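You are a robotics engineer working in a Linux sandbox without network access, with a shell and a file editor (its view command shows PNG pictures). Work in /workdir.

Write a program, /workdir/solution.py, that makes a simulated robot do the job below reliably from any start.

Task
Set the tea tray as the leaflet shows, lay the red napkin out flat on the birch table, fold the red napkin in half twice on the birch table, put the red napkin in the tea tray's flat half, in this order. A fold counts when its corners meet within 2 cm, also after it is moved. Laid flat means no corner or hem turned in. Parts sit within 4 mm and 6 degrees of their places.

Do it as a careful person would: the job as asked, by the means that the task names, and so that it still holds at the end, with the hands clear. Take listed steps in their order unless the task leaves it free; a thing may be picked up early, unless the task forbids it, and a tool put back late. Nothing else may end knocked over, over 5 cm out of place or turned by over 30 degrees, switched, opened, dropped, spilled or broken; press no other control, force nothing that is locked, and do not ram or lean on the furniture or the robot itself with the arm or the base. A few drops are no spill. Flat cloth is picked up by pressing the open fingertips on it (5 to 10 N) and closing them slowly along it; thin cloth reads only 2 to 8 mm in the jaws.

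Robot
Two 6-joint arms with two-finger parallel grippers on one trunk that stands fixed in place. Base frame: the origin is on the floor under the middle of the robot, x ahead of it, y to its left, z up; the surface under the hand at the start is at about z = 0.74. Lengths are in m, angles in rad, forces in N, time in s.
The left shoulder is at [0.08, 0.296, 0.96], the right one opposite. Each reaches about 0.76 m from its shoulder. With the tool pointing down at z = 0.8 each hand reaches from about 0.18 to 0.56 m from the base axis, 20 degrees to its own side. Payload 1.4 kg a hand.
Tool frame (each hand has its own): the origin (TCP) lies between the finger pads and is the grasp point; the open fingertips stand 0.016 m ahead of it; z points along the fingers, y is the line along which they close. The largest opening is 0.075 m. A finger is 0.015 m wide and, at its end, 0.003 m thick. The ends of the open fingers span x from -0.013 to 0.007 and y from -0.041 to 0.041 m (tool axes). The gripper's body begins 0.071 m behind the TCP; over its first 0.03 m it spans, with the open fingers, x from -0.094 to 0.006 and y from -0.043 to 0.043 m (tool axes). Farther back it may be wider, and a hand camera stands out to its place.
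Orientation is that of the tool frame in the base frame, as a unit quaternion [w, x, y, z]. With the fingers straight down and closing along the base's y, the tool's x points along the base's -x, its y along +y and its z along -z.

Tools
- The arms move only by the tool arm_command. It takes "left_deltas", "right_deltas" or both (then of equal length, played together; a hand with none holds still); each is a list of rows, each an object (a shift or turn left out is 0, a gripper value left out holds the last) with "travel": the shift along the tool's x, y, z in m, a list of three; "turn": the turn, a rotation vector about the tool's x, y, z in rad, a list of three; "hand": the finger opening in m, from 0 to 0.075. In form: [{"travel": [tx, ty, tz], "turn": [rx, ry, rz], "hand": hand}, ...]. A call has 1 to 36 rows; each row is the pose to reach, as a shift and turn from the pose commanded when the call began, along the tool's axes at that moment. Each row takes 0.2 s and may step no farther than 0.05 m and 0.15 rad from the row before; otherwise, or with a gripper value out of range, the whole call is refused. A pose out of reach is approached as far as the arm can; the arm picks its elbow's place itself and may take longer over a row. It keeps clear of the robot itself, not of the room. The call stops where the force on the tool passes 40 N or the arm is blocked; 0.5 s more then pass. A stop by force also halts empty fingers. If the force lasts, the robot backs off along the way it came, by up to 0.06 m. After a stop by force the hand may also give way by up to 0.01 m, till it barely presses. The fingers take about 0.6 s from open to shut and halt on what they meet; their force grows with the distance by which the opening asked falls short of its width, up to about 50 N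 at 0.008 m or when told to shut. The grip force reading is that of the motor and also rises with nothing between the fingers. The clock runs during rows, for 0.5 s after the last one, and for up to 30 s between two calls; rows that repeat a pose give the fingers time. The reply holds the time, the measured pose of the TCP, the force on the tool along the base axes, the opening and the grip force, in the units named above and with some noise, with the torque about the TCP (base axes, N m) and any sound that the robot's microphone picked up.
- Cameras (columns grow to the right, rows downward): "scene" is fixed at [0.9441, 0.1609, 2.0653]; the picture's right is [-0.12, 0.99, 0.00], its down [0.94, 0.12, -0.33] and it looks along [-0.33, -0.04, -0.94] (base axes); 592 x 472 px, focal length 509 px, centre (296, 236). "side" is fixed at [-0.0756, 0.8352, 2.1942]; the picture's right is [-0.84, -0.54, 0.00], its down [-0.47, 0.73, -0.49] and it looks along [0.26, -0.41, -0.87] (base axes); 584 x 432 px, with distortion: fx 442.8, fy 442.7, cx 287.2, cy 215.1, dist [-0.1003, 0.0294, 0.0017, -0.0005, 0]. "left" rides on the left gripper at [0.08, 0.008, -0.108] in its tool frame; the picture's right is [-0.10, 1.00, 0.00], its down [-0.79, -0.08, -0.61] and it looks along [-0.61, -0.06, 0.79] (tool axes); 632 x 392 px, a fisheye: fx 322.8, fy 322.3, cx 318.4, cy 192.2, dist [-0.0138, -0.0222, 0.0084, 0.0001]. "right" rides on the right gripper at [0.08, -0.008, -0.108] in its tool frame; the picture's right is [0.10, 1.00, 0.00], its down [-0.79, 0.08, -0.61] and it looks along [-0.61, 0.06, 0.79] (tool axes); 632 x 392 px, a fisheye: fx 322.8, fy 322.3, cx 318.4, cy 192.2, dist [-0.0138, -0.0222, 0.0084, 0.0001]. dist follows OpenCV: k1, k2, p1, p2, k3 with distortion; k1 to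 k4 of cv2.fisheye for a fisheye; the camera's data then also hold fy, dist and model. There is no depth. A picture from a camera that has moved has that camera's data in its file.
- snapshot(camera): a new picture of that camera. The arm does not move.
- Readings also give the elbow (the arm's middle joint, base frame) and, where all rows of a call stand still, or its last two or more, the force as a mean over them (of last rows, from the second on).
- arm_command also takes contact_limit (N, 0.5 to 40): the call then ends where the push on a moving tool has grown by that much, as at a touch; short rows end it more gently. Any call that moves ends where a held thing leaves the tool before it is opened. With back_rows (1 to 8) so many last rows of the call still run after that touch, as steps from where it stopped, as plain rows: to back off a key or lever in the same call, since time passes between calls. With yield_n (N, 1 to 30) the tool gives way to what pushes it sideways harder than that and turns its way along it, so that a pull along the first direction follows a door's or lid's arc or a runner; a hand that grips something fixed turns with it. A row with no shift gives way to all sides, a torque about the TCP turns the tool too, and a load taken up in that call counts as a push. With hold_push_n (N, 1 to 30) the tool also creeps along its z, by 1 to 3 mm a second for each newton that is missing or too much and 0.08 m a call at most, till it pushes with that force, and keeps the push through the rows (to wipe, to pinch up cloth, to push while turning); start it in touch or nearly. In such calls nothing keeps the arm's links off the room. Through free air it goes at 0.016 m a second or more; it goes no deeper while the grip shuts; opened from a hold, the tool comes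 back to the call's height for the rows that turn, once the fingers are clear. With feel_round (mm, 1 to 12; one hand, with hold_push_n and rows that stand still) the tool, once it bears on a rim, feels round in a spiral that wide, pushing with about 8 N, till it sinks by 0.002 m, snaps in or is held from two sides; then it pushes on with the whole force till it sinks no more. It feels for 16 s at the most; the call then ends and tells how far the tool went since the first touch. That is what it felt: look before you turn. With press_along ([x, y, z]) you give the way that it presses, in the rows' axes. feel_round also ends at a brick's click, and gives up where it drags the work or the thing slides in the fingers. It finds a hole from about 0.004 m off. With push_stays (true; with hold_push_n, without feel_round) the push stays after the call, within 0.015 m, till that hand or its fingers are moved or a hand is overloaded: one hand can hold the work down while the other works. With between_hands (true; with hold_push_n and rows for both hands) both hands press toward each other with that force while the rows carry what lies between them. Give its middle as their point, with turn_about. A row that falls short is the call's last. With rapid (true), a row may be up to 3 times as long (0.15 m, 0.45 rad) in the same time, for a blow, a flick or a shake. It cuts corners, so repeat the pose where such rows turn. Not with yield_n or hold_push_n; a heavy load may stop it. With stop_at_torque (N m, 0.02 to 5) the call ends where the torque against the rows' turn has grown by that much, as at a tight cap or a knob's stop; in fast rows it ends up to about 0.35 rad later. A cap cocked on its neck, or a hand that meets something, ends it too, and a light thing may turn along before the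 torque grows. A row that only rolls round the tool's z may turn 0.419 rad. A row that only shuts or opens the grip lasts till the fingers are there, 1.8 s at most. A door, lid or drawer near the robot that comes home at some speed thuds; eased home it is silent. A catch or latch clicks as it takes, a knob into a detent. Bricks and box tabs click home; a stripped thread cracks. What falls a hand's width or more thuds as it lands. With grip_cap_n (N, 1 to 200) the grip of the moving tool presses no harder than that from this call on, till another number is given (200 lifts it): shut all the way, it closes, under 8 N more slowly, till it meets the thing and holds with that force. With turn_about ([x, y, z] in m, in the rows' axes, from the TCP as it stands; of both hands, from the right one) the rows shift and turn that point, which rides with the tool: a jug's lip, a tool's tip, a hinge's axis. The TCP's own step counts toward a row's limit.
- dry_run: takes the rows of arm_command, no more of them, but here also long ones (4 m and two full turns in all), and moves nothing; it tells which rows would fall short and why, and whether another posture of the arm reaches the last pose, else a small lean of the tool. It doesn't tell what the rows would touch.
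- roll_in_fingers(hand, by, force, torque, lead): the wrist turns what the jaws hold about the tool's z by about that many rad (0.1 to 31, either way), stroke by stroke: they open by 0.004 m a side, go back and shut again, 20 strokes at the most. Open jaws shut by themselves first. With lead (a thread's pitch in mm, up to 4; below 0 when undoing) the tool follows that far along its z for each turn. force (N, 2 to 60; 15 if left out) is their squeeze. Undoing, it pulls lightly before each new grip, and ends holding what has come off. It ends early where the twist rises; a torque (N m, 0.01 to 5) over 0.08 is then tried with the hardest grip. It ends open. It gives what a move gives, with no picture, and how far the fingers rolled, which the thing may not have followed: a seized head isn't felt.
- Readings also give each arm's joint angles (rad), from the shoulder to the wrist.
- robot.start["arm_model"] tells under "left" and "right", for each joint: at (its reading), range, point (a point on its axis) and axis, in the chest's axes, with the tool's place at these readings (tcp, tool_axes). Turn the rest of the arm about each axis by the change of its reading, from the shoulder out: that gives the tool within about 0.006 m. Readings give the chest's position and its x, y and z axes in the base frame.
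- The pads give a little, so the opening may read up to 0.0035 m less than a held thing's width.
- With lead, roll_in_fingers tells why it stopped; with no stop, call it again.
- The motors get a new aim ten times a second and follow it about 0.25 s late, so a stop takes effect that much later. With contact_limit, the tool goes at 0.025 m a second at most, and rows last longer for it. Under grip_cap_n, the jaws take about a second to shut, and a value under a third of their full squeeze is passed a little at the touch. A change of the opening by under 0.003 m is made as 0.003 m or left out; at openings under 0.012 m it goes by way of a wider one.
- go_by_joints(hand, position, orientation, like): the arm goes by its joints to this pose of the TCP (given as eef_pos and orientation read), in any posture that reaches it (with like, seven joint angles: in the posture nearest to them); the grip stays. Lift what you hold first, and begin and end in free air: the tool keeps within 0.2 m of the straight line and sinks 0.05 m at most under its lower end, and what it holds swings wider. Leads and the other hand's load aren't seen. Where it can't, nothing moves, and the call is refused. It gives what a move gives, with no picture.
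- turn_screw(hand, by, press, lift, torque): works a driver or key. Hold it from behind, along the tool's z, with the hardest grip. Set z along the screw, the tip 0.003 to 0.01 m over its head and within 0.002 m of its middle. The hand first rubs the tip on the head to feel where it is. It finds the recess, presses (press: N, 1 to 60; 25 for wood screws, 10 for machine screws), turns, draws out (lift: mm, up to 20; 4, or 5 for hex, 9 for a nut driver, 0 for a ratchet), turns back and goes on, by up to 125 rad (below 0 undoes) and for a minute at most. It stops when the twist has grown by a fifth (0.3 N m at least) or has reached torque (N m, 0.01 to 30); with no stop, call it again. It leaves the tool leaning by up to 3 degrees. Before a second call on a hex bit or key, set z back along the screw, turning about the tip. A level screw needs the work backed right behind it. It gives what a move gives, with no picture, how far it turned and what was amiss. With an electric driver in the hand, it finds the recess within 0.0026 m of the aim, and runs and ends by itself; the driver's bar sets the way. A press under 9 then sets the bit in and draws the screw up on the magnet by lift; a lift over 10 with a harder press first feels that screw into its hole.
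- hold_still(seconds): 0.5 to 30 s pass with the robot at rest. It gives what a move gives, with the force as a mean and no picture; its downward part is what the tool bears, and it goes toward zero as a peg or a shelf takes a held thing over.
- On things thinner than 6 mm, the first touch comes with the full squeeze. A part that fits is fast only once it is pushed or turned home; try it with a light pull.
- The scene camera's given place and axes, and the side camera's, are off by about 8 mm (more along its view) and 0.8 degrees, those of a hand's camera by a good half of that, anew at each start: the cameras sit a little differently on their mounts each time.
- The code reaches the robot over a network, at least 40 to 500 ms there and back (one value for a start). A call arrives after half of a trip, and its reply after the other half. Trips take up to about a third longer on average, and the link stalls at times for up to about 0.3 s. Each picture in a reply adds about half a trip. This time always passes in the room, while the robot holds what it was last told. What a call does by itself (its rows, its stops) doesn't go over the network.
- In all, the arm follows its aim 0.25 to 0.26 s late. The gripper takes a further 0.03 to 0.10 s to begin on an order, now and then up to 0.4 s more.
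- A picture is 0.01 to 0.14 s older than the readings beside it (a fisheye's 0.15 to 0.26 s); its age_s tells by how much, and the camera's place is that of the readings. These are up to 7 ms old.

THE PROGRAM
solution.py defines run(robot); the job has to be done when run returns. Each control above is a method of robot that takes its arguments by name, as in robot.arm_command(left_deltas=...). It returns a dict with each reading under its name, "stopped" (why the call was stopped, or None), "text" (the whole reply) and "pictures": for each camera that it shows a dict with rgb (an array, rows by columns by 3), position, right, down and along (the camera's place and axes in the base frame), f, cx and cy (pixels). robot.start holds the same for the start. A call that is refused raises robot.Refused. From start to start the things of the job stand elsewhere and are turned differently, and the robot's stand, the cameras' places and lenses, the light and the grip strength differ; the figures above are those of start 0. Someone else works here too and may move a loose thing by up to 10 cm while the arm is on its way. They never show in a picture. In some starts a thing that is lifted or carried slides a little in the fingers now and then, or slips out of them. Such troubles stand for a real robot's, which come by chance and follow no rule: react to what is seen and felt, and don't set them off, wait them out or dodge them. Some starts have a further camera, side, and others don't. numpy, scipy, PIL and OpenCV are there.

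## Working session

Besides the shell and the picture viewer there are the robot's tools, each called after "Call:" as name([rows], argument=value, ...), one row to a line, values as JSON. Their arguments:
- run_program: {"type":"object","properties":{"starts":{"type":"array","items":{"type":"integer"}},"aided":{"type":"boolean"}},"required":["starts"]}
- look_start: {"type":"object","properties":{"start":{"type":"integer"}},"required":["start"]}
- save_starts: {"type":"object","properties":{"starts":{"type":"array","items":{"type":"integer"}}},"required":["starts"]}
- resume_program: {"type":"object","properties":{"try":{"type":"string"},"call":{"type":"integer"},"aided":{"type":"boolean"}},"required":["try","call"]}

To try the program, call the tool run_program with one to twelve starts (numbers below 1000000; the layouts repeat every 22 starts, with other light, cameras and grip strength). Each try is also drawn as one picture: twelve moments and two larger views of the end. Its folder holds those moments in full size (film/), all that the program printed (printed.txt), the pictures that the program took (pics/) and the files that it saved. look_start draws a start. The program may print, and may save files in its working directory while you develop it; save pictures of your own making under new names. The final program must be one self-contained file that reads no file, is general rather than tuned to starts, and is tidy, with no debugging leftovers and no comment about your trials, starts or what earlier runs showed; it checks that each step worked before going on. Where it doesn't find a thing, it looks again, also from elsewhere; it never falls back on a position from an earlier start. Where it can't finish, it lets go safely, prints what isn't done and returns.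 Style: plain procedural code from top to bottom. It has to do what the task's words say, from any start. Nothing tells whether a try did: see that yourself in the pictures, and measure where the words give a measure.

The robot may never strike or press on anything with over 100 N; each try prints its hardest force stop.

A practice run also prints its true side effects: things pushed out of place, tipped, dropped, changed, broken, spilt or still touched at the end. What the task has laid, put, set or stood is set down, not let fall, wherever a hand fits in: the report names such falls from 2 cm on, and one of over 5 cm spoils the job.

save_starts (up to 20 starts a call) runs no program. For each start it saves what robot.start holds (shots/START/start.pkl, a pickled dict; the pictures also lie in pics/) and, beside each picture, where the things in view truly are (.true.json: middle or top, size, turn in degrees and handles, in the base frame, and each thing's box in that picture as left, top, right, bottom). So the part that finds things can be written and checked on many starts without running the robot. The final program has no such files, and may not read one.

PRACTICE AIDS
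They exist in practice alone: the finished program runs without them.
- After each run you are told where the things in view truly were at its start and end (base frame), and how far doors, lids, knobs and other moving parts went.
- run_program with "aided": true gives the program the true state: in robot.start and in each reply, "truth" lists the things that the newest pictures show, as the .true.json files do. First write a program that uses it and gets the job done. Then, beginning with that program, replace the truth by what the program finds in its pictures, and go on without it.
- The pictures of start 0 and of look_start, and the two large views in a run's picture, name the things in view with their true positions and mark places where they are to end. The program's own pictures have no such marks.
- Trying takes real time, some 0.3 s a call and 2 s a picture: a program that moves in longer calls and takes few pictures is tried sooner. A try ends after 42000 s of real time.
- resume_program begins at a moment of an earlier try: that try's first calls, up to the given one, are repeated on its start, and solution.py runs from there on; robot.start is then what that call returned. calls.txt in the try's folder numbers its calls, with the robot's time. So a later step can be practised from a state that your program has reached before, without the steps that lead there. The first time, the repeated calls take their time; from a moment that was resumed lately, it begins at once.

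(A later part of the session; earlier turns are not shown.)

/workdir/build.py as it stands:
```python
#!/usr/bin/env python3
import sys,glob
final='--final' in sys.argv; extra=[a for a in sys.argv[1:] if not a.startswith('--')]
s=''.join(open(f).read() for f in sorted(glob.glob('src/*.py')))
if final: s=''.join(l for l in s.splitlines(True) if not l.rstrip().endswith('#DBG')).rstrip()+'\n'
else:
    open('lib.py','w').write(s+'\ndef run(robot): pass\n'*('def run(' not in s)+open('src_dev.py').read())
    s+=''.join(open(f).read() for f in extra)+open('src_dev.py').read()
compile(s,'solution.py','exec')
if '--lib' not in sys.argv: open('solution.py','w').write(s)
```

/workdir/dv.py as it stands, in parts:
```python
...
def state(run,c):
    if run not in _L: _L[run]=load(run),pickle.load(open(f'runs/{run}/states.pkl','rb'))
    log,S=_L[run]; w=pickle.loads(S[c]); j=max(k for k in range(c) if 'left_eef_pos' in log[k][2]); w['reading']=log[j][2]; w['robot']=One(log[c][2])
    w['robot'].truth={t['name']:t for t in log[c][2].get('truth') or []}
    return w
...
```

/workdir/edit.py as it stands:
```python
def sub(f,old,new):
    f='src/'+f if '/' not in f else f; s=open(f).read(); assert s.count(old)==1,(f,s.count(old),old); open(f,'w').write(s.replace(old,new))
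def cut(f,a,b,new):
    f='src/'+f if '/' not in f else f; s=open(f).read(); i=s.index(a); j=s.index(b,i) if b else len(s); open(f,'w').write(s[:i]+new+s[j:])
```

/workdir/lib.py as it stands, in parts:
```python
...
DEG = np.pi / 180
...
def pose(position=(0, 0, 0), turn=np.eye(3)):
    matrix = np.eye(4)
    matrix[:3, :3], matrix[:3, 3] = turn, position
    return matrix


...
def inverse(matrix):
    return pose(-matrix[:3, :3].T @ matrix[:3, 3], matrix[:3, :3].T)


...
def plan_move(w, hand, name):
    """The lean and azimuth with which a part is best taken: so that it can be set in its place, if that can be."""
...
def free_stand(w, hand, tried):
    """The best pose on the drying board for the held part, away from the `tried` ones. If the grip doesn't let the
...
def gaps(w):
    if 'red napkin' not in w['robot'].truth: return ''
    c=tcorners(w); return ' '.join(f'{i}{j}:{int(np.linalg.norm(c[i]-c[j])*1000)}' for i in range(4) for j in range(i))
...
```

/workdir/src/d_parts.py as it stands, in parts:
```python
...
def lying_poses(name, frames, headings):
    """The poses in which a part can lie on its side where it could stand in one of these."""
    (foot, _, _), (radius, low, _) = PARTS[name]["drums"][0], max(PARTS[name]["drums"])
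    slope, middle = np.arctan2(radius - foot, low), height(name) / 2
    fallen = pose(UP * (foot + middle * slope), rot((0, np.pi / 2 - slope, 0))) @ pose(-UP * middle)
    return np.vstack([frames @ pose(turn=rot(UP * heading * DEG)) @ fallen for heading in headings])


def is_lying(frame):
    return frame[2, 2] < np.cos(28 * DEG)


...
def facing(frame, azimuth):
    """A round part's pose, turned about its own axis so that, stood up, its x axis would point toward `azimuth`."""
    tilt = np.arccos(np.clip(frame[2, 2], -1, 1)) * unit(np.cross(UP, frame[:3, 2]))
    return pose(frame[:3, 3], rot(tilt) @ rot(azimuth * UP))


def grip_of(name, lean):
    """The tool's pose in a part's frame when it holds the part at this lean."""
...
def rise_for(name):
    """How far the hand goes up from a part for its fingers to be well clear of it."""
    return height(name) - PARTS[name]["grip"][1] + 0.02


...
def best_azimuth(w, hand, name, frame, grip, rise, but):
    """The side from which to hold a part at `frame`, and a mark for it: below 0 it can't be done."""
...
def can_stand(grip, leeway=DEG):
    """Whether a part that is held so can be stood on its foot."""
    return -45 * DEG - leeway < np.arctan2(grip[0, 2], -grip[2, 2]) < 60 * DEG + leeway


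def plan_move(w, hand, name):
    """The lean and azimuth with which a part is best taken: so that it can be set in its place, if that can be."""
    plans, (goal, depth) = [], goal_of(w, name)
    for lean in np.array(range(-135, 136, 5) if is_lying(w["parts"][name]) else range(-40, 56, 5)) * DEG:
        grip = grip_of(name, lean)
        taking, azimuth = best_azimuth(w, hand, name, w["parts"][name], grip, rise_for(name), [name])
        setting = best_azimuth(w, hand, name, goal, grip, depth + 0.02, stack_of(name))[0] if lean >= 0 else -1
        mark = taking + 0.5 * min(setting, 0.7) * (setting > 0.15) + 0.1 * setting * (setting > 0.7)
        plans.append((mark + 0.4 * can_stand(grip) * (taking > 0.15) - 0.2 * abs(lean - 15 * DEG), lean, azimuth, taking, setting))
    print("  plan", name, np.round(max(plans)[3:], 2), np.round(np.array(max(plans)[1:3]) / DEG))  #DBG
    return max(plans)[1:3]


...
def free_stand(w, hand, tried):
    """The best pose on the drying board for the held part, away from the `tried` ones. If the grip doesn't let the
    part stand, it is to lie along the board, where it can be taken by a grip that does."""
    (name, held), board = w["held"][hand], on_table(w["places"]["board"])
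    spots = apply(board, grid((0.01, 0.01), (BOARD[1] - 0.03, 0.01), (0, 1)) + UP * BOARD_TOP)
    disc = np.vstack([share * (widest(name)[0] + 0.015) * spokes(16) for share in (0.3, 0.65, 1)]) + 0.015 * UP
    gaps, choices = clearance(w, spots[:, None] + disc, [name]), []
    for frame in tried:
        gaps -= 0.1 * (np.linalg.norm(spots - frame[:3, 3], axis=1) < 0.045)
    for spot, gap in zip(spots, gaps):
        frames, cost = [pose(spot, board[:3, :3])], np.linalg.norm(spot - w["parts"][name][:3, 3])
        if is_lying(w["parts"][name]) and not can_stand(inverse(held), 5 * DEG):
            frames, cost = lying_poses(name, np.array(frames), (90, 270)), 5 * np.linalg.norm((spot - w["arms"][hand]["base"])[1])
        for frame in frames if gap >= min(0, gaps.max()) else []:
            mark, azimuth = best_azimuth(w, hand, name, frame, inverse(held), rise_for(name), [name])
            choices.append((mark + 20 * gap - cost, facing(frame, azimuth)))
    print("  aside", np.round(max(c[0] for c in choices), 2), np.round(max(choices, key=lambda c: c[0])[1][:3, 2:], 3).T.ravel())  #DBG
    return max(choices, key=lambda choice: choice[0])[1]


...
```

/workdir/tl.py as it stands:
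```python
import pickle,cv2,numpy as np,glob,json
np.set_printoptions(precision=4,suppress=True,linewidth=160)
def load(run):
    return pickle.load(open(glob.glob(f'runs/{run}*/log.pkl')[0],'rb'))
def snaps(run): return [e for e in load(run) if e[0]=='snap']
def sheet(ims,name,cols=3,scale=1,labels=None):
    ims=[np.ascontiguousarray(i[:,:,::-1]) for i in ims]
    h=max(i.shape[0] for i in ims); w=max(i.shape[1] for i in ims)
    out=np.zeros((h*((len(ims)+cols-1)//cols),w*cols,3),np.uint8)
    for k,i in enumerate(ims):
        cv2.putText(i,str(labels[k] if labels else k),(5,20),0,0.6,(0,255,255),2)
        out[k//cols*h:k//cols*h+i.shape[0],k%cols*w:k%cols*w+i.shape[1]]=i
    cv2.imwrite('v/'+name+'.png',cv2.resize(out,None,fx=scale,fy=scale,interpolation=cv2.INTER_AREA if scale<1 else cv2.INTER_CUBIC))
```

```bash
cd /workdir && grep -n -B6 -A12 "stopped in row" runs/125_start385/dbg.txt | cut -c1-220 | head -70; echo ======; awk '/^DROP/{p=1} p' runs/125_start381/dbg.txt | cut -c1-200 | sed -n 8,40p
```

```text
78-  look 125 [ 0.64 16.    0.56 37.  ] [ 4.  -4.8 -0.4  9.4  2.3 -6.6  0.  -0.3  0.5  0.   0. ]
79-    loose [0.3677 0.1449 0.7707] 25.1 0.66 ([0.365, 0.141, 0.768], 25)
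80-    sunk [ 0.1 -0.1 -1. ]
81-  gripped 0.0412 ([0.367, 0.141, 0.768], 24)
82-  look 133 [ 0.7  16.    0.74 54.  ] [ 4.4 -5.1  3.9 11.7  2.8 -7.2  0.   0.2  0.1  0.   0. ]
83-    held [19.  -0.  31.6] [-36.9   0. ] [0.6  0.63 0.53]
84:  !! 134 196.3 ['left hand out of reach, approached as far as the arm can: row 10 (row 10: joint 4 at its end (1 is at the shoulder); short by 0.001 m and 0.07 rad)', 'stopped in row 11 (left hand): the force on the t
85:  !! 135 197.7 ['stopped in row 3 (left hand): the force on the tool passed its limit at 48 N (the readings are from after the stop); the commanded pose is now the measured one']
86-DROP sugar pot 5 55 137
87-CHECKPOINT drop1 call 137 t 201.6
88-== sugar pot 206.6
89-  look 147 [  0.86 120.     0.69  86.  ] [ 5.3 -0.9 -1.6 -1.6 -4.8 -5.6  1.8 -0.5 -3.3  0.   0.1]
90-  look 150 [  0.9   87.     0.86 138.  ] [ 1.3  1.2  0.   0.4 -4.  -2.4  0.5  0.2 -1.9  0.   0. ]
91-  look 154 [  0.91 278.     0.73  93.  ] [-1.2  0.1 -0.8 -1.2 -0.5  0.6  0.2  0.4 -1.5 -0.   0.1]
92-  look 158 [  0.89 194.     0.77  37.  ] [-4.   1.2  2.5 -1.3 -7.9  4.  -0.6  0.3 -0.2  0.1 -0.1]
93-  look 162 [  0.83 194.     0.57  29.  ] [ 0.4 -0.1  1.9 -0.  -3.5  0.6 -0.2 -0.3  0.7 -0.1  0.5]
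94-  found tea cup [0.409 0.526 0.784] [ 0.01 -0.01  1.  ] 0.65 ([0.397, 0.529, 0.784], 0)
95-  found cup lid [0.435 0.318 0.763] [0. 0. 1.] 0.83 ([0.425, 0.322, 0.763], 0)
96-  found sugar pot lid [0.367 0.059 0.753] [-0.25 -0.01  0.97] 0.72 ([0.361, 0.062, 0.753], 17)
97-  found tea infuser [0.396 0.411 0.776] [ 0. -0.  1.] 0.77 ([0.385, 0.414, 0.775], 0)
--
134-    held [18.6 -0.2 30.8] [-35.9   0.3] [0.52 0.61 0.59]
135-  over [ 1.9  0.4 16.2] 0.1 ([0.674, 0.348, 0.784], 1)
136-    sunk [-0.5 -0.7 -2.1]
137-  look 224 [  0.92 163.     0.33  15.  ] [-0.8  0.3  4.1 -2.4 -2.5 -0.8 -0.4  0.   0.6  0.1 -0. ]
138-    held [18.8 -0.2 31.1] [-35.9   0.3] [0.52 0.56 0.56]
139-  over [-0.7 -0.3 12.3] 0.1 ([0.671, 0.347, 0.78], 1)
140:  !! 225 316.1 stopped in row 5 (left hand): th (contact)
141-  look 227 [  0.85 142.     0.31  14.  ] [-1.9 -0.3  3.7 -2.1 -3.1  0.2 -0.4  0.1  0.4  0.   0.1]
142-    held [18.7 -0.  30.9] [-35.9   0.3] [0.55 0.58 0.62]
143-  over [ 0.6 -0.3 -0.2] 0.3 ([0.673, 0.347, 0.767], 1)
144-  look 232 [  0.81 130.     0.42  24.  ] [-1.5 -1.5  3.4  1.  -4.3  0.1 -0.3 -0.  -0.4  0.1  0. ]
145-    seated? [ 0.5 -0.2 -0.1] 0.1 0.94 ([0.672, 0.348, 0.767], 0)
146-  SET ([0.672, 0.348, 0.767], 0)
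147-== sugar pot lid 322.9
148-  plan sugar pot lid [0.49 1.  ] [ 40. -38.]
149-  look 236 [ 0.62 23.    0.56 58.  ] [ 0.7 -1.1  2.1  7.8 -4.1  0.5  0.1  0.1 -0.2  0.   0. ]
150-    loose [0.3667 0.0632 0.7531] 16.4 0.57 ([0.361, 0.062, 0.753], 17)
151-  plan sugar pot lid [ 0.79 -2.49] [25. -7.]
152-    sunk [-3.  -0.7  1.7]
--
242-    held [15.4 -0.4 50.4] [-19.7   0. ] [0.71 0.71 0.71]
243-  over [ 0.8  0.9 20.6] 0.8 ([0.571, 0.405, 0.802], 1)
244-    sunk [-0.1 -1.5  2.3]
245-  look 393 [ 0.67 96.    0.39 13.  ] [-2.1  2.3  4.3 -0.   0.6 -0.8 -0.6  0.1  0.7  0.   0. ]
246-    held [15.3 -0.2 50.5] [-19.7   0.1] [0.75 0.75 0.75]
247-  over [-0.6  0.2 17.3] 0.5 ([0.569, 0.404, 0.798], 0)
248:  !! 394 529.3 stopped in row 6 (left hand): th (contact)
249-  look 397 [ 0.6  91.    0.39 13.  ] [-2.3  1.9  3.9  1.6  1.2 -1.1 -0.5  0.2  0.3  0.   0. ]
250-    held [15.4 -0.4 50.6] [-19.7   0.1] [0.4  0.47 0.61]
251-  over [0.  0.4 8.1] 1.0 ([0.569, 0.404, 0.79], 5)
252-  look 402 [  0.89 124.     0.54  19.  ] [-1.5  0.3  2.5  0.4 -1.9 -3.2 -0.2  0.2 -0.4  0.  -0. ]
253-    held [18.3 -0.3 49.4] [-22.6   0.4] [0.4  0.6  0.66]
254-  over [-5.  -1.4 34. ] 3.1 ([0.57, 0.402, 0.815], 6)
255-    sunk [-2.4 -1.  -0.6]
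256-  look 407 [ 0.64 92.    0.42 15.  ] [-0.8  1.8  2.4 -0.4  1.3 -2.1 -0.3 -0.  -0.   0.   0. ]
257-    held [18.5 -0.4 49.3] [-22.7   0.4] [0.63 0.63 0.7 ]
258-  over [-1.8  0.1 22.3] 0.4 ([0.569, 0.404, 0.803], 3)
259-    sunk [0.8 1.7 1.1]
260-  look 412 [ 0.66 99.    0.46 16.  ] [-2.   1.7  2.5  1.1  0.3 -0.2 -0.4  0.1  0.4  0.   0.1]
--
399-  look 640 [  0.84 222.     0.51  28.  ] [ 2.8 -0.6  0.5  1.   5.4 -0.7  0.  -0.1 -0.1 -0.  -0. ]
400-    held [29.6 -1.8 44.9] [-42.3   1.2] [0.51 0.52 0.65]
401-  over [ 0.3  0.5 48.9] 0.1 ([0.569, 0.404, 0.849], 2)
402-  look 643 [  0.81 224.     0.53  29.  ] [ 2.2 -0.5  0.9  0.5  4.4 -0.7 -0.  -0.  -0.  -0.   0. ]
403-    held [29.6 -1.9 44.9] [-42.2   1.1] [0.57 0.58 0.68]
404-  over [ 0.9  0.6 37. ] 0.0 ([0.57, 0.404, 0.838], 2)
405:  !! 644 909.6 stopped in row 11 (left hand): t (contact)
406-  look 646 [  0.65 180.     0.48  26.  ] [ 1.7 -1.   2.  -2.4  3.6  1.  -0.2 -0.1  0.2  0.  -0.1]
407-    held [29.8 -1.9 45.1] [-42.2   1.1] [0.52 0.54 0.57]
======
  tray moved? [ 0.7118  0.2976 -0.0605] [ 0.6614  0.2812 -0.0964] (0.8961937716262975, 259)
  look 156 [  0.9  259.     0.48  57.  ] [ 1.4 -0.2  0.1  2.  -1.7  1.9 -0.4 -0.1  0.8 -0.3  0.3]
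  look 160 [  0.84 201.     0.48  31.  ] [ 1.1  0.9  1.1  1.   2.  -0.2 -0.2  0.   1.1 -0.1  0.1]
  look 164 [  0.88 232.     0.55  28.  ] [ 2.   0.5  0.7  0.6  5.6  1.2 -0.1  0.2  0.2 -0.1  0.2]
  found tea cup [0.472 0.471 0.781] [-0. -0.  1.] 0.52 ([0.48, 0.469, 0.776], 0)
  found cup lid [0.537 0.295 0.759] [-0. -0.  1.] 0.58 ([0.539, 0.288, 0.763], 0)
  found sugar pot lid [ 0.445 -0.007  0.757] [0. 0. 1.] 0.43 ([0.449, -0.015, 0.749], 0)
  found tea infuser [0.41  0.366 0.774] [-0.29 -0.02  0.96] 0.36 ([0.413, 0.366, 0.767], 0)
  ends [np.float64(16.65144675324055), 0]
  found sugar pot [0.728 0.139 0.766] [-0.99  0.16  0.04] 0.58 ([0.729, 0.131, 0.766], 90)
  plan sugar pot [ 0.15 -1.  ] [-35. 361.]
  look 168 [ 0.87 59.    0.44 28.  ] [ 1.6  1.6  2.7  0.3  0.8  4.9 -0.3 -0.1 -0.   0.   0. ]
    loose [0.7279 0.1376 0.7659] 88.0 0.52 ([0.729, 0.131, 0.766], 90)
  plan sugar pot [ 0.27 -1.  ] [-35. 362.]
    sunk [ -4.4   4.4 -15.1]
  look 173 [ 0.88 64.    0.44 24.  ] [ 3.2  1.3  1.9 -0.6  2.   2.5 -0.3 -0.3 -0.1  0.   0. ]
    loose [0.7277 0.1372 0.7656] 88.9 0.53 ([0.729, 0.131, 0.766], 90)
    sunk [-0.1  0.6  0.2]
  look 177 [ 0.86 54.    0.45 23.  ] [ 2.6  1.2  1.  -0.7  0.9  3.2 -0.2 -0.3  0.1  0.   0. ]
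== sugar pot 343.4
  look 184 [ 0.82 78.    0.4  49.  ] [ 0.9 -0.5  0.3 -4.9 -2.2 -2.8  0.5  0.1  0.3  0.   0. ]
  look 188 [ 0.97 33.    0.62 94.  ] [ 0.9 -1.1  1.3 -4.  -0.1  0.9 -0.1 -0.2 -0.1  0.   0. ]
  look 192 [  0.9  263.     0.47  56.  ] [ 0.9 -0.3  0.1  2.3 -1.8  1.9  0.  -0.1 -1.2 -0.2  0. ]
  look 196 [  0.86 216.     0.57  32.  ] [ 0.6  0.7 -0.   1.8  2.4  0.3 -0.   0.2  0.3 -0.1  0. ]
  look 200 [  0.82 158.     0.53  28.  ] [ 1.4  1.4  0.3  1.7  6.8  3.5 -0.1  0.2  0.   0.1  0.1]
  found tea cup [0.471 0.475 0.779] [ 0.   -0.01  1.  ] 0.51 ([0.48, 0.469, 0.776], 0)
  found cup lid [0.536 0.293 0.761] [0. 0. 1.] 0.73 ([0.539, 0.288, 0.763], 0)
  found sugar pot lid [ 0.448 -0.01   0.756] [ 0.03 -0.39  0.92] 0.45 ([0.449, -0.015, 0.749], 0)
  found tea infuser [0.415 0.37  0.773] [-0.45  0.03  0.89] 0.38 ([0.413, 0.366, 0.767], 0)
  ends [np.float64(22.37897160460824), 0]
  found sugar pot [0.727 0.139 0.767] [-0.99  0.15  0.06] 0.73 ([0.729, 0.131, 0.766], 90)
  plan sugar pot [ 0.15 -1.  ] [-35. 361.]
  look 206 [ 0.85 57.    0.45 29.  ] [ 1.2  1.4  2.2 -0.4  1.4  4.1 -0.3 -0.  -0.2  0.   0. ]
```

```bash
cd /workdir && cat exp/s1.py; grep -n "DROP" -B32 runs/125_start381/dbg.txt | cut -c1-260 | head -60
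```

```text
_bring=bring
def bring(w,hand,frame):
    name=w['held'][hand][0]; n=start_number(); rng=np.random.default_rng(n*7+len(w['set']))
    if name=='cup lid' or w['reading']['t']>1100 or (n%2==0 and 'infuser' in name): raise RuntimeError('enough')
    if list(PARTS).index(name) in ((0,3),(1,4))[n%2] and name not in w.setdefault('dropped',[]):
        w['dropped'].append(name)
        route=low_route(w,hand,frame@inverse(w['held'][hand][1])); k=rng.integers(3,17)
        tilt=rng.uniform(20,45)*DEG*(1.3 if "pot" in name else 1)*(height(name)>.04); end=shifted(route[k],.008*UP)@pose(turn=rot((0,-tilt,0)))
        move(w,hand,*route[:k],end,speed=.12)
        move(w,hand,shifted(end,route[k+3][:3,3]-route[k][:3,3]+.01*UP),speed=.08,grip=opening(w,hand)+.006,rest=2)
        set_grip(w,hand,0); come_to_rest(w); print('DROP',name,k,round(tilt/DEG),len(w['robot'].log)-1); checkpoint(w,'drop%d'%len(w['set']))
        return holds(w,hand)
    return _bring(w,hand,frame)
def run(robot):
    w=make_world(robot)
    try: set_tray(w,calibrate(w))
    except RuntimeError as e: print(e)
49-    held [28.7 -1.4 33.3] [-44.1   1.1] [0.72 0.75 0.75]
50-  over [ 1.2 -4.4 26.4] 0.3 ([0.733, 0.405, 0.801], 1)
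51-    sunk [ 0.5  0.4 -0.6]
52-  look 98 [  0.91 102.     0.45  21.  ] [ 2.5  1.7  1.   0.8  4.2  3.4 -0.1 -0.1 -0.3  0.   0. ]
53-    held [28.7 -1.5 33.3] [-44.1   1.1] [0.78 0.79 0.79]
54-  over [ 0.8  0.9 13.5] 0.1 ([0.732, 0.41, 0.789], 0)
55-    sunk [-0.7 -0.2  0.5]
56-  look 102 [ 0.89 99.    0.47 22.  ] [ 3.   1.6  1.   0.6  5.3  3.2 -0.1 -0.1 -0.6  0.   0. ]
57-    held [28.7 -1.5 33.3] [-44.1   1.1] [0.7  0.78 0.71]
58-  over [-0.7  0.7 14.9] 0.2 ([0.731, 0.41, 0.79], 0)
59-  !! 103 188.7 stopped in row 6 (left hand): th (contact)
60-  look 105 [  0.96 105.     0.5   23.  ] [ 2.  -0.1  1.6  1.1  4.3  3.  -0.2 -0.1 -0.6  0.   0. ]
61-    held [28.6 -1.3 33.2] [-44.1   1.1] [0.63 0.69 0.69]
62-  over [-1.1 -0.2  0.5] 0.3 ([0.73, 0.409, 0.776], 1)
63-  look 113 [ 0.92 76.    0.59 33.  ] [ 1.4  0.3 -0.1  3.1  5.1  4.3 -0.  -0.1 -0.7  0.   0. ]
64-    seated? [-1.4  0.2  0.5] 0.1 0.64 ([0.73, 0.409, 0.775], 0)
65-  SET ([0.73, 0.409, 0.775], 0)
66-== sugar pot 201.5
67-  plan sugar pot [1.  0.9] [ 45. -26.]
68-  look 117 [  0.91 126.     0.6   66.  ] [ 1.9 -4.1  1.4  4.9 -1.  -0.3  0.3 -0.2  0.2 -0.1  0.1]
69-    loose [0.4631 0.1072 0.77  ] 0.3 0.75 ([0.465, 0.104, 0.77], 0)
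70-  plan sugar pot [1.   0.89] [ 45. -26.]
71-    sunk [-1.4 -1.   2.6]
72-  look 122 [  0.95 124.     0.55  63.  ] [ 2.3 -4.2  1.9  3.4  0.3 -2.1  0.3 -0.2 -0.3 -0.   0. ]
73-    loose [0.4624 0.1072 0.7702] 0.1 0.72 ([0.465, 0.104, 0.77], 0)
74-    sunk [0.4 0.8 0.7]
75-  look 126 [ 0.92 99.    0.61 72.  ] [ 2.1 -3.5  3.   3.2 -4.8 -0.8  0.5  0.1 -0.8  0.   0. ]
76-    loose [0.4624 0.1079 0.7706] 0.1 0.56 ([0.465, 0.104, 0.77], 0)
77-    sunk [ 0.7 -1.8  0.3]
78-  gripped 0.0413 ([0.465, 0.104, 0.77], 0)
79-  look 134 [  0.9  111.     0.58  63.  ] [ 2.3 -4.3  3.1  6.8 -4.9 -1.1  0.2 -0.1 -1.1  0.   0. ]
80-    held [21.4  0.2 30.4] [-40.6  -0. ] [0.55 0.62 0.58]
81:DROP sugar pot 16 44 138
```

```bash
cd /workdir && awk '/^DROP tea cup/{p=1} p' runs/125_start380/dbg.txt | grep -v "look\|sunk" | cut -c1-160 | sed -n 1,70p; cat runs/11[36]_*/dbg.txt runs/123_*/dbg.txt | grep "  plan " | sed 's/.*\[ *\([-0-9.]*\) .*\] \[.*/\1/' | sort -n | head -20 | tr '\n' ' '
```

```text
DROP tea cup 11 30 473
CHECKPOINT drop3 call 473 t 697.0
== tea cup 702.4
  ends [np.float64(-8.25420025525764), 0]
  found tea cup [0.549 0.443 0.779] [ 0.89 -0.4  -0.23] 0.69 ([0.549, 0.444, 0.779], 101)
  found cup lid [0.359 0.288 0.76 ] [-0.22  0.02  0.98] 0.77 ([0.362, 0.288, 0.76], 16)
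  found tea infuser [0.381 0.463 0.775] [-0.01 -0.01  1.  ] 0.71 ([0.383, 0.462, 0.775], 0)
  plan tea cup [  1.   -12.71] [125. -24.]
    loose [0.5476 0.4442 0.7786] 102.1 0.82 ([0.549, 0.444, 0.779], 101)
  plan tea cup [  1.   -11.96] [120. -26.]
    loose [0.5475 0.4443 0.7784] 101.9 0.8 ([0.549, 0.444, 0.779], 101)
    loose [0.5479 0.4445 0.7786] 101.5 0.8 ([0.549, 0.444, 0.779], 101)
  gripped 0.0551 ([0.549, 0.444, 0.779], 101)
    held [ 42.    0.3 -15.7] [-49.9  -0.1] [0.22 0.52 0.76]
  aside 1.05 [0.003 1.    0.    0.423 0.314 0.776]
    held [ 42.1  -0.1 -15.3] [-49.9  -0.2] [0.75 0.81 0.81]
    held [ 42.2  -0.3 -15.1] [-49.9  -0.2] [0.65 0.73 0.74]
    held [ 42.3  -0.5 -15.3] [-49.9  -0.2] [0.68 0.73 0.73]
    held [ 43.3  -0.4 -15.4] [-50.1  -0.3] [0.65 0.78 0.78]
== tea cup 823.3
  plan tea cup [ 1.  -3.6] [80. 90.]
    loose [0.4307 0.3489 0.7748] 91.0 0.38 ([0.452, 0.348, 0.776], 90)
  plan tea cup [ 1.  -4.7] [85. 89.]
== tea cup 837.3
  ends [np.float64(3.036298576320719), np.float64(-1.715588553153712)]
  found tea cup [0.449 0.348 0.776] [ 0.01  1.   -0.01] 0.8 ([0.452, 0.348, 0.776], 90)
  found cup lid [0.359 0.288 0.76 ] [-0.23  0.02  0.97] 0.79 ([0.362, 0.288, 0.76], 16)
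  found tea infuser [0.381 0.463 0.775] [-0.01 -0.01  1.  ] 0.76 ([0.383, 0.462, 0.775], 0)
  plan tea cup [ 0.98 -5.8 ] [90. 79.]
    loose [0.4493 0.3481 0.776 ] 91.6 0.69 ([0.452, 0.348, 0.776], 90)
  plan tea cup [ 0.98 -5.8 ] [90. 79.]
    loose [0.4492 0.3482 0.7762] 91.7 0.69 ([0.452, 0.348, 0.776], 90)
    loose [0.449  0.3483 0.7764] 91.5 0.76 ([0.452, 0.348, 0.776], 90)
  gripped 0.0547 ([0.452, 0.348, 0.776], 90)
    held [46.5 -0.6  7.7] [-57.3   0.6] [0.49 0.64 0.55]
  aside 1.05 [0.003 1.    0.    0.423 0.314 0.776]
    held [46.4 -0.7  7.4] [-57.3   0.5] [0.53 0.55 0.55 0.55]
  !! 605 936.9 stopped in row 4 (left hand): th (contact)
== tea cup 942.6
  plan tea cup [ 1.  -3.6] [80. 90.]
    loose [0.4254 0.352  0.7729] 90.9 0.83 ([0.428, 0.35, 0.776], 90)
  plan tea cup [ 1.  -4.7] [85. 90.]
    loose [0.4252 0.3521 0.7735] 90.8 0.79 ([0.428, 0.35, 0.776], 90)
    loose [0.4253 0.3521 0.7742] 90.7 0.7 ([0.428, 0.35, 0.776], 90)
  gripped 0.0551 ([0.428, 0.35, 0.776], 90)
    held [46.1 -0.3 12.6] [-57.1  -0. ] [0.63 0.61 0.62]
  aside 1.05 [0.003 1.    0.    0.423 0.314 0.776]
    held [46.2 -0.5 12.5] [-57.1  -0.1] [0.65 0.63 0.63]
== tea cup 985.1
  plan tea cup [ 1.  -3.6] [80. 90.]
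    loose [0.4082 0.3494 0.7737] 90.9 0.83 ([0.411, 0.348, 0.776], 90)
  plan tea cup [ 1.  -4.7] [85. 90.]
    loose [0.4085 0.3491 0.7746] 91.6 0.8 ([0.411, 0.348, 0.776], 90)
    loose [0.4088 0.3497 0.7744] 91.1 0.71 ([0.411, 0.348, 0.776], 90)
  gripped 0.0555 ([0.411, 0.348, 0.776], 90)
    held [46.3 -0.2 12.6] [-57.1  -0. ] [0.58 0.65 0.63]
  aside 1.05 [0.003 1.    0.    0.423 0.314 0.776]
    held [46.6 -0.3 12.8] [-57.1  -0.1] [0.66 0.65 0.63]
== tea cup 1030.3
  plan tea cup [ 1.  -3.6] [80. 90.]
    loose [0.429  0.3507 0.773 ] 90.9 0.86 ([0.431, 0.349, 0.776], 90)
  plan tea cup [ 1.  -4.7] [85. 90.]
    loose [0.4284 0.351  0.7732] 90.8 0.69 ([0.431, 0.349, 0.776], 90)
    loose [0.4283 0.3505 0.7747] 90.8 0.74 ([0.431, 0.349, 0.776], 90)
  gripped 0.0555 ([0.431, 0.349, 0.776], 90)
    held [46.   0.2 11.5] [-57.1  -0.8] [0.47 0.68 0.65]
  aside 1.05 [0.003 1.    0.    0.423 0.314 0.776]
    held [46.1  0.3 11.4] [-57.1  -0.8] [0.66 0.71 0.72]
== tea cup 1073.2
  plan tea cup [ 1.  -3.6] [80. 90.]
0.41 0.44 0.44 0.46 0.46 0.46 0.47 0.47 0.47 0.48 0.49 0.5 0.5 0.5 0.51 0.51 0.52 0.52 0.52 0.52 
```

```bash
cd /workdir && cat > e1.py <<'EOF'
from edit import *
sub('d_parts.py','''        frames, cost = [pose(spot, board[:3, :3])], np.linalg.norm(spot - w["parts"][name][:3, 3])
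        if is_lying(w["parts"][name]) and not can_stand(inverse(held), 5 * DEG):
            frames, cost = lying_poses(name, np.array(frames), (90, 270)), 5 * np.linalg.norm((spot - w["arms"][hand]["base"])[1])
        for frame in frames if gap >= min(0, gaps.max()) else []:
            mark, azimuth = best_azimuth(w, hand, name, frame, inverse(held), rise_for(name), [name])
            choices.append((mark + 20 * gap - cost, facing(frame, azimuth)))
''','''        frames, grips = [pose(spot, board[:3, :3])], [inverse(held)]
        if is_lying(w["parts"][name]) and not can_stand(inverse(held), 5 * DEG):
            frames, grips = lying_poses(name, np.array(frames), (90, 270)), grips + [grip_of(name, 55 * DEG)]
        for frame in frames if gap >= min(0, gaps.max()) else []:
            ways = [best_azimuth(w, hand, name, frame, grip, rise_for(name), [name]) for grip in grips]
            mark = min(ways)[0] + 20 * gap - np.linalg.norm(spot - w["parts"][name][:3, 3])
            choices.append((mark, facing(frame, ways[0][1])))
''')
sub('d_parts.py','''    """The lean and azimuth with which a part is best taken: so that it can be set in its place, if that can be."""''',
'''    """The lean and azimuth with which a part is best taken: so that it can be set in its place, if that can be."""''')
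sub('d_parts.py','''    return max(plans)[1:3]
''','''    _, lean, azimuth, taking, _ = max(plans)
    if taking < -0.7:
        raise RuntimeError("the " + name + " lies where the hand can't take it")
    return lean, azimuth
''')
EOF
python3 e1.py && ./build.py --lib && cat dv.py | head -60 && grep -n "look\|aside" runs/125_start380/dbg.txt | grep -B1 aside | head
```

```text
import pickle,cv2,numpy as np,glob,json
from lib import *
from tl import sheet
np.set_printoptions(precision=4,suppress=True,linewidth=170)
def load(run): return sum((pickle.load(open(f,'rb')) for f in sorted(glob.glob(glob.glob(f'runs/{run}')[0]+'/log*.pkl'))),[])
def world(run,tag):
    return pickle.load(open(f'runs/{run}/w_{tag}.pkl','rb'))
class One:
    def __init__(s,r): s.r=r; s.log=[]
    def snapshot(s,camera): return s.r
def view_at(w,log,i):
    j=max(k for k in range(i) if 'left_eef_pos' in log[k][2])
    w['reading']=log[j][2]; w['robot']=One(log[i][2])
    v=take(w,log[i][1]['camera']); v['call']=i; v['truth']={t['name']:t for t in log[i][2].get('truth') or []}
    return v
def views(w,log,names=None):
    return [view_at(w,log,i) for i,e in enumerate(log) if e[0]=='snapshot' and (names is None or e[1]['camera'] in names)]
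def draw(view,outline,good=None,scale=2,camera=None,im=None,color=None):
    if im is None: im=cv2.resize(np.clip(view['rgb'],0,255).astype(np.uint8),None,fx=scale,fy=scale,interpolation=cv2.INTER_CUBIC)
    px=project(view,outline[:,:3],camera)
    for k,p in enumerate(px):
        if abs(p).max()<3000:
            c=color or ((0,255,0) if good is None or good[k] else (255,0,255))
            cv2.circle(im,tuple(np.round(((p+.5)*scale-.5)*16).astype(int)),16,c,-1,cv2.LINE_AA,4)
    return im
def alltruth(log):
    T={}
    for e in log:
        for t in e[2].get('truth') or []: T.setdefault(t['name'],t)
    return T
import io,contextlib
def quiet(f,*a,**k):
    o=io.StringIO()
    with contextlib.redirect_stdout(o): r=f(*a,**k)
    return r,o.getvalue()
_L={}
def state(run,c):
    if run not in _L: _L[run]=load(run),pickle.load(open(f'runs/{run}/states.pkl','rb'))
    log,S=_L[run]; w=pickle.loads(S[c]); j=max(k for k in range(c) if 'left_eef_pos' in log[k][2]); w['reading']=log[j][2]; w['robot']=One(log[c][2])
    w['robot'].truth={t['name']:t for t in log[c][2].get('truth') or []}
    return w
def calls(run):
    if run not in _L: _L[run]=load(run),pickle.load(open(f'runs/{run}/states.pkl','rb'))
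    return sorted(_L[run][1])
def overlay(w,v,name,frame=None,size=200,scale=2):
    f=w['parts'][name] if frame is None else frame
    o=part_outline(name,f,v['pose'][:3,3]); o=o[~hidden(o[:,:3],v['pose'][:3,3],drums_of({name:f}))]
    vv=dict(v,rgb=255*(v['rgb']/255)**.7); im=draw(vv,o,scale=scale,color=(255,0,255))
    c=project(v,apply(f,UP*height(name)/2))
    return cv2.getRectSubPix(im,(int(size*scale),int(size*scale)),tuple(float(a) for a in c*scale))
55:  look 103 [ 0.97 57.    0.44 27.  ] [-0.8 -1.4  1.5  0.8 -2.6 -7.1 -0.  -0.1  0.6  0.   0. ]
57:  aside 1.08 [0.003 1.    0.    0.423 0.31  0.772]
--
84:  look 156 [  0.95 158.     0.69  11.  ] [-0.3  0.   2.1 -1.6  6.1 -0.   0.1 -0.1 -0.8  0.   0. ]
86:  aside 1.0 [-0.003 -1.     0.     0.423  0.39   0.772]
--
326:  look 520 [  0.72 149.     0.91  52.  ] [ 0.  -1.5  0.7  2.8 -1.1 -3.1  0.  -0.   1.   0.  -0.2]
328:  aside 1.05 [0.003 1.    0.    0.423 0.314 0.776]
--
367:  look 597 [  0.89 253.     0.64  25.  ] [ 1.4 -0.8  2.1 -0.6  6.2  1.7  0.   0.  -0.4 -0.1 -0. ]
```

```bash
cd /workdir && cat > t124.py <<'EOF'
from dv import *
import time
for run,c in (('125_start380',520),('125_start380',597),('125_start380',103)):
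    w=state(run,c); name=w['held']['left'][0]
    t=time.time(); f=free_stand(w,'left',[]); print(time.time()-t)
    w['parts'][name]=f; del w['held']['left']
    plan_move(w,'left',name)
    for lean in (40,50,55,60,70,80): print(lean,np.round(best_azimuth(w,'left',name,f,grip_of(name,lean*DEG),rise_for(name),[name]),2),end=' ')
    print()
EOF
python3 t124.py
```

```text
  aside 1.12 [-0.003 -1.     0.     0.403  0.416  0.776]
2.295663595199585
  plan tea cup [0.98 1.  ] [  55. -100.]
40 [-1.49 -1.92] 50 [ 0.31 -1.92] 55 [ 0.98 -1.75] 60 [ 0.98 -1.75] 70 [ 1.   -1.57] 80 [ 1.   -1.57] 
  aside 1.2 [-0.003 -1.     0.     0.422  0.256  0.776]
1.9203860759735107
  plan tea cup [1. 1.] [ 45. -90.]
40 [-0.05 -1.57] 50 [ 1.   -1.57] 55 [ 1.   -1.57] 60 [ 1.   -1.57] 70 [ 1.   -1.57] 80 [ 1.   -1.57] 
  aside 0.54 [-0.003 -1.     0.     0.403  0.41   0.772]
1.262146234512329
  plan mint tea tin [0.46 0.81] [  55. -100.]
40 [-1.32 -1.22] 50 [-0.09 -1.92] 55 [ 0.46 -1.75] 60 [ 0.73 -1.75] 70 [ 1.   -1.57] 80 [ 1.   -1.57] 
```

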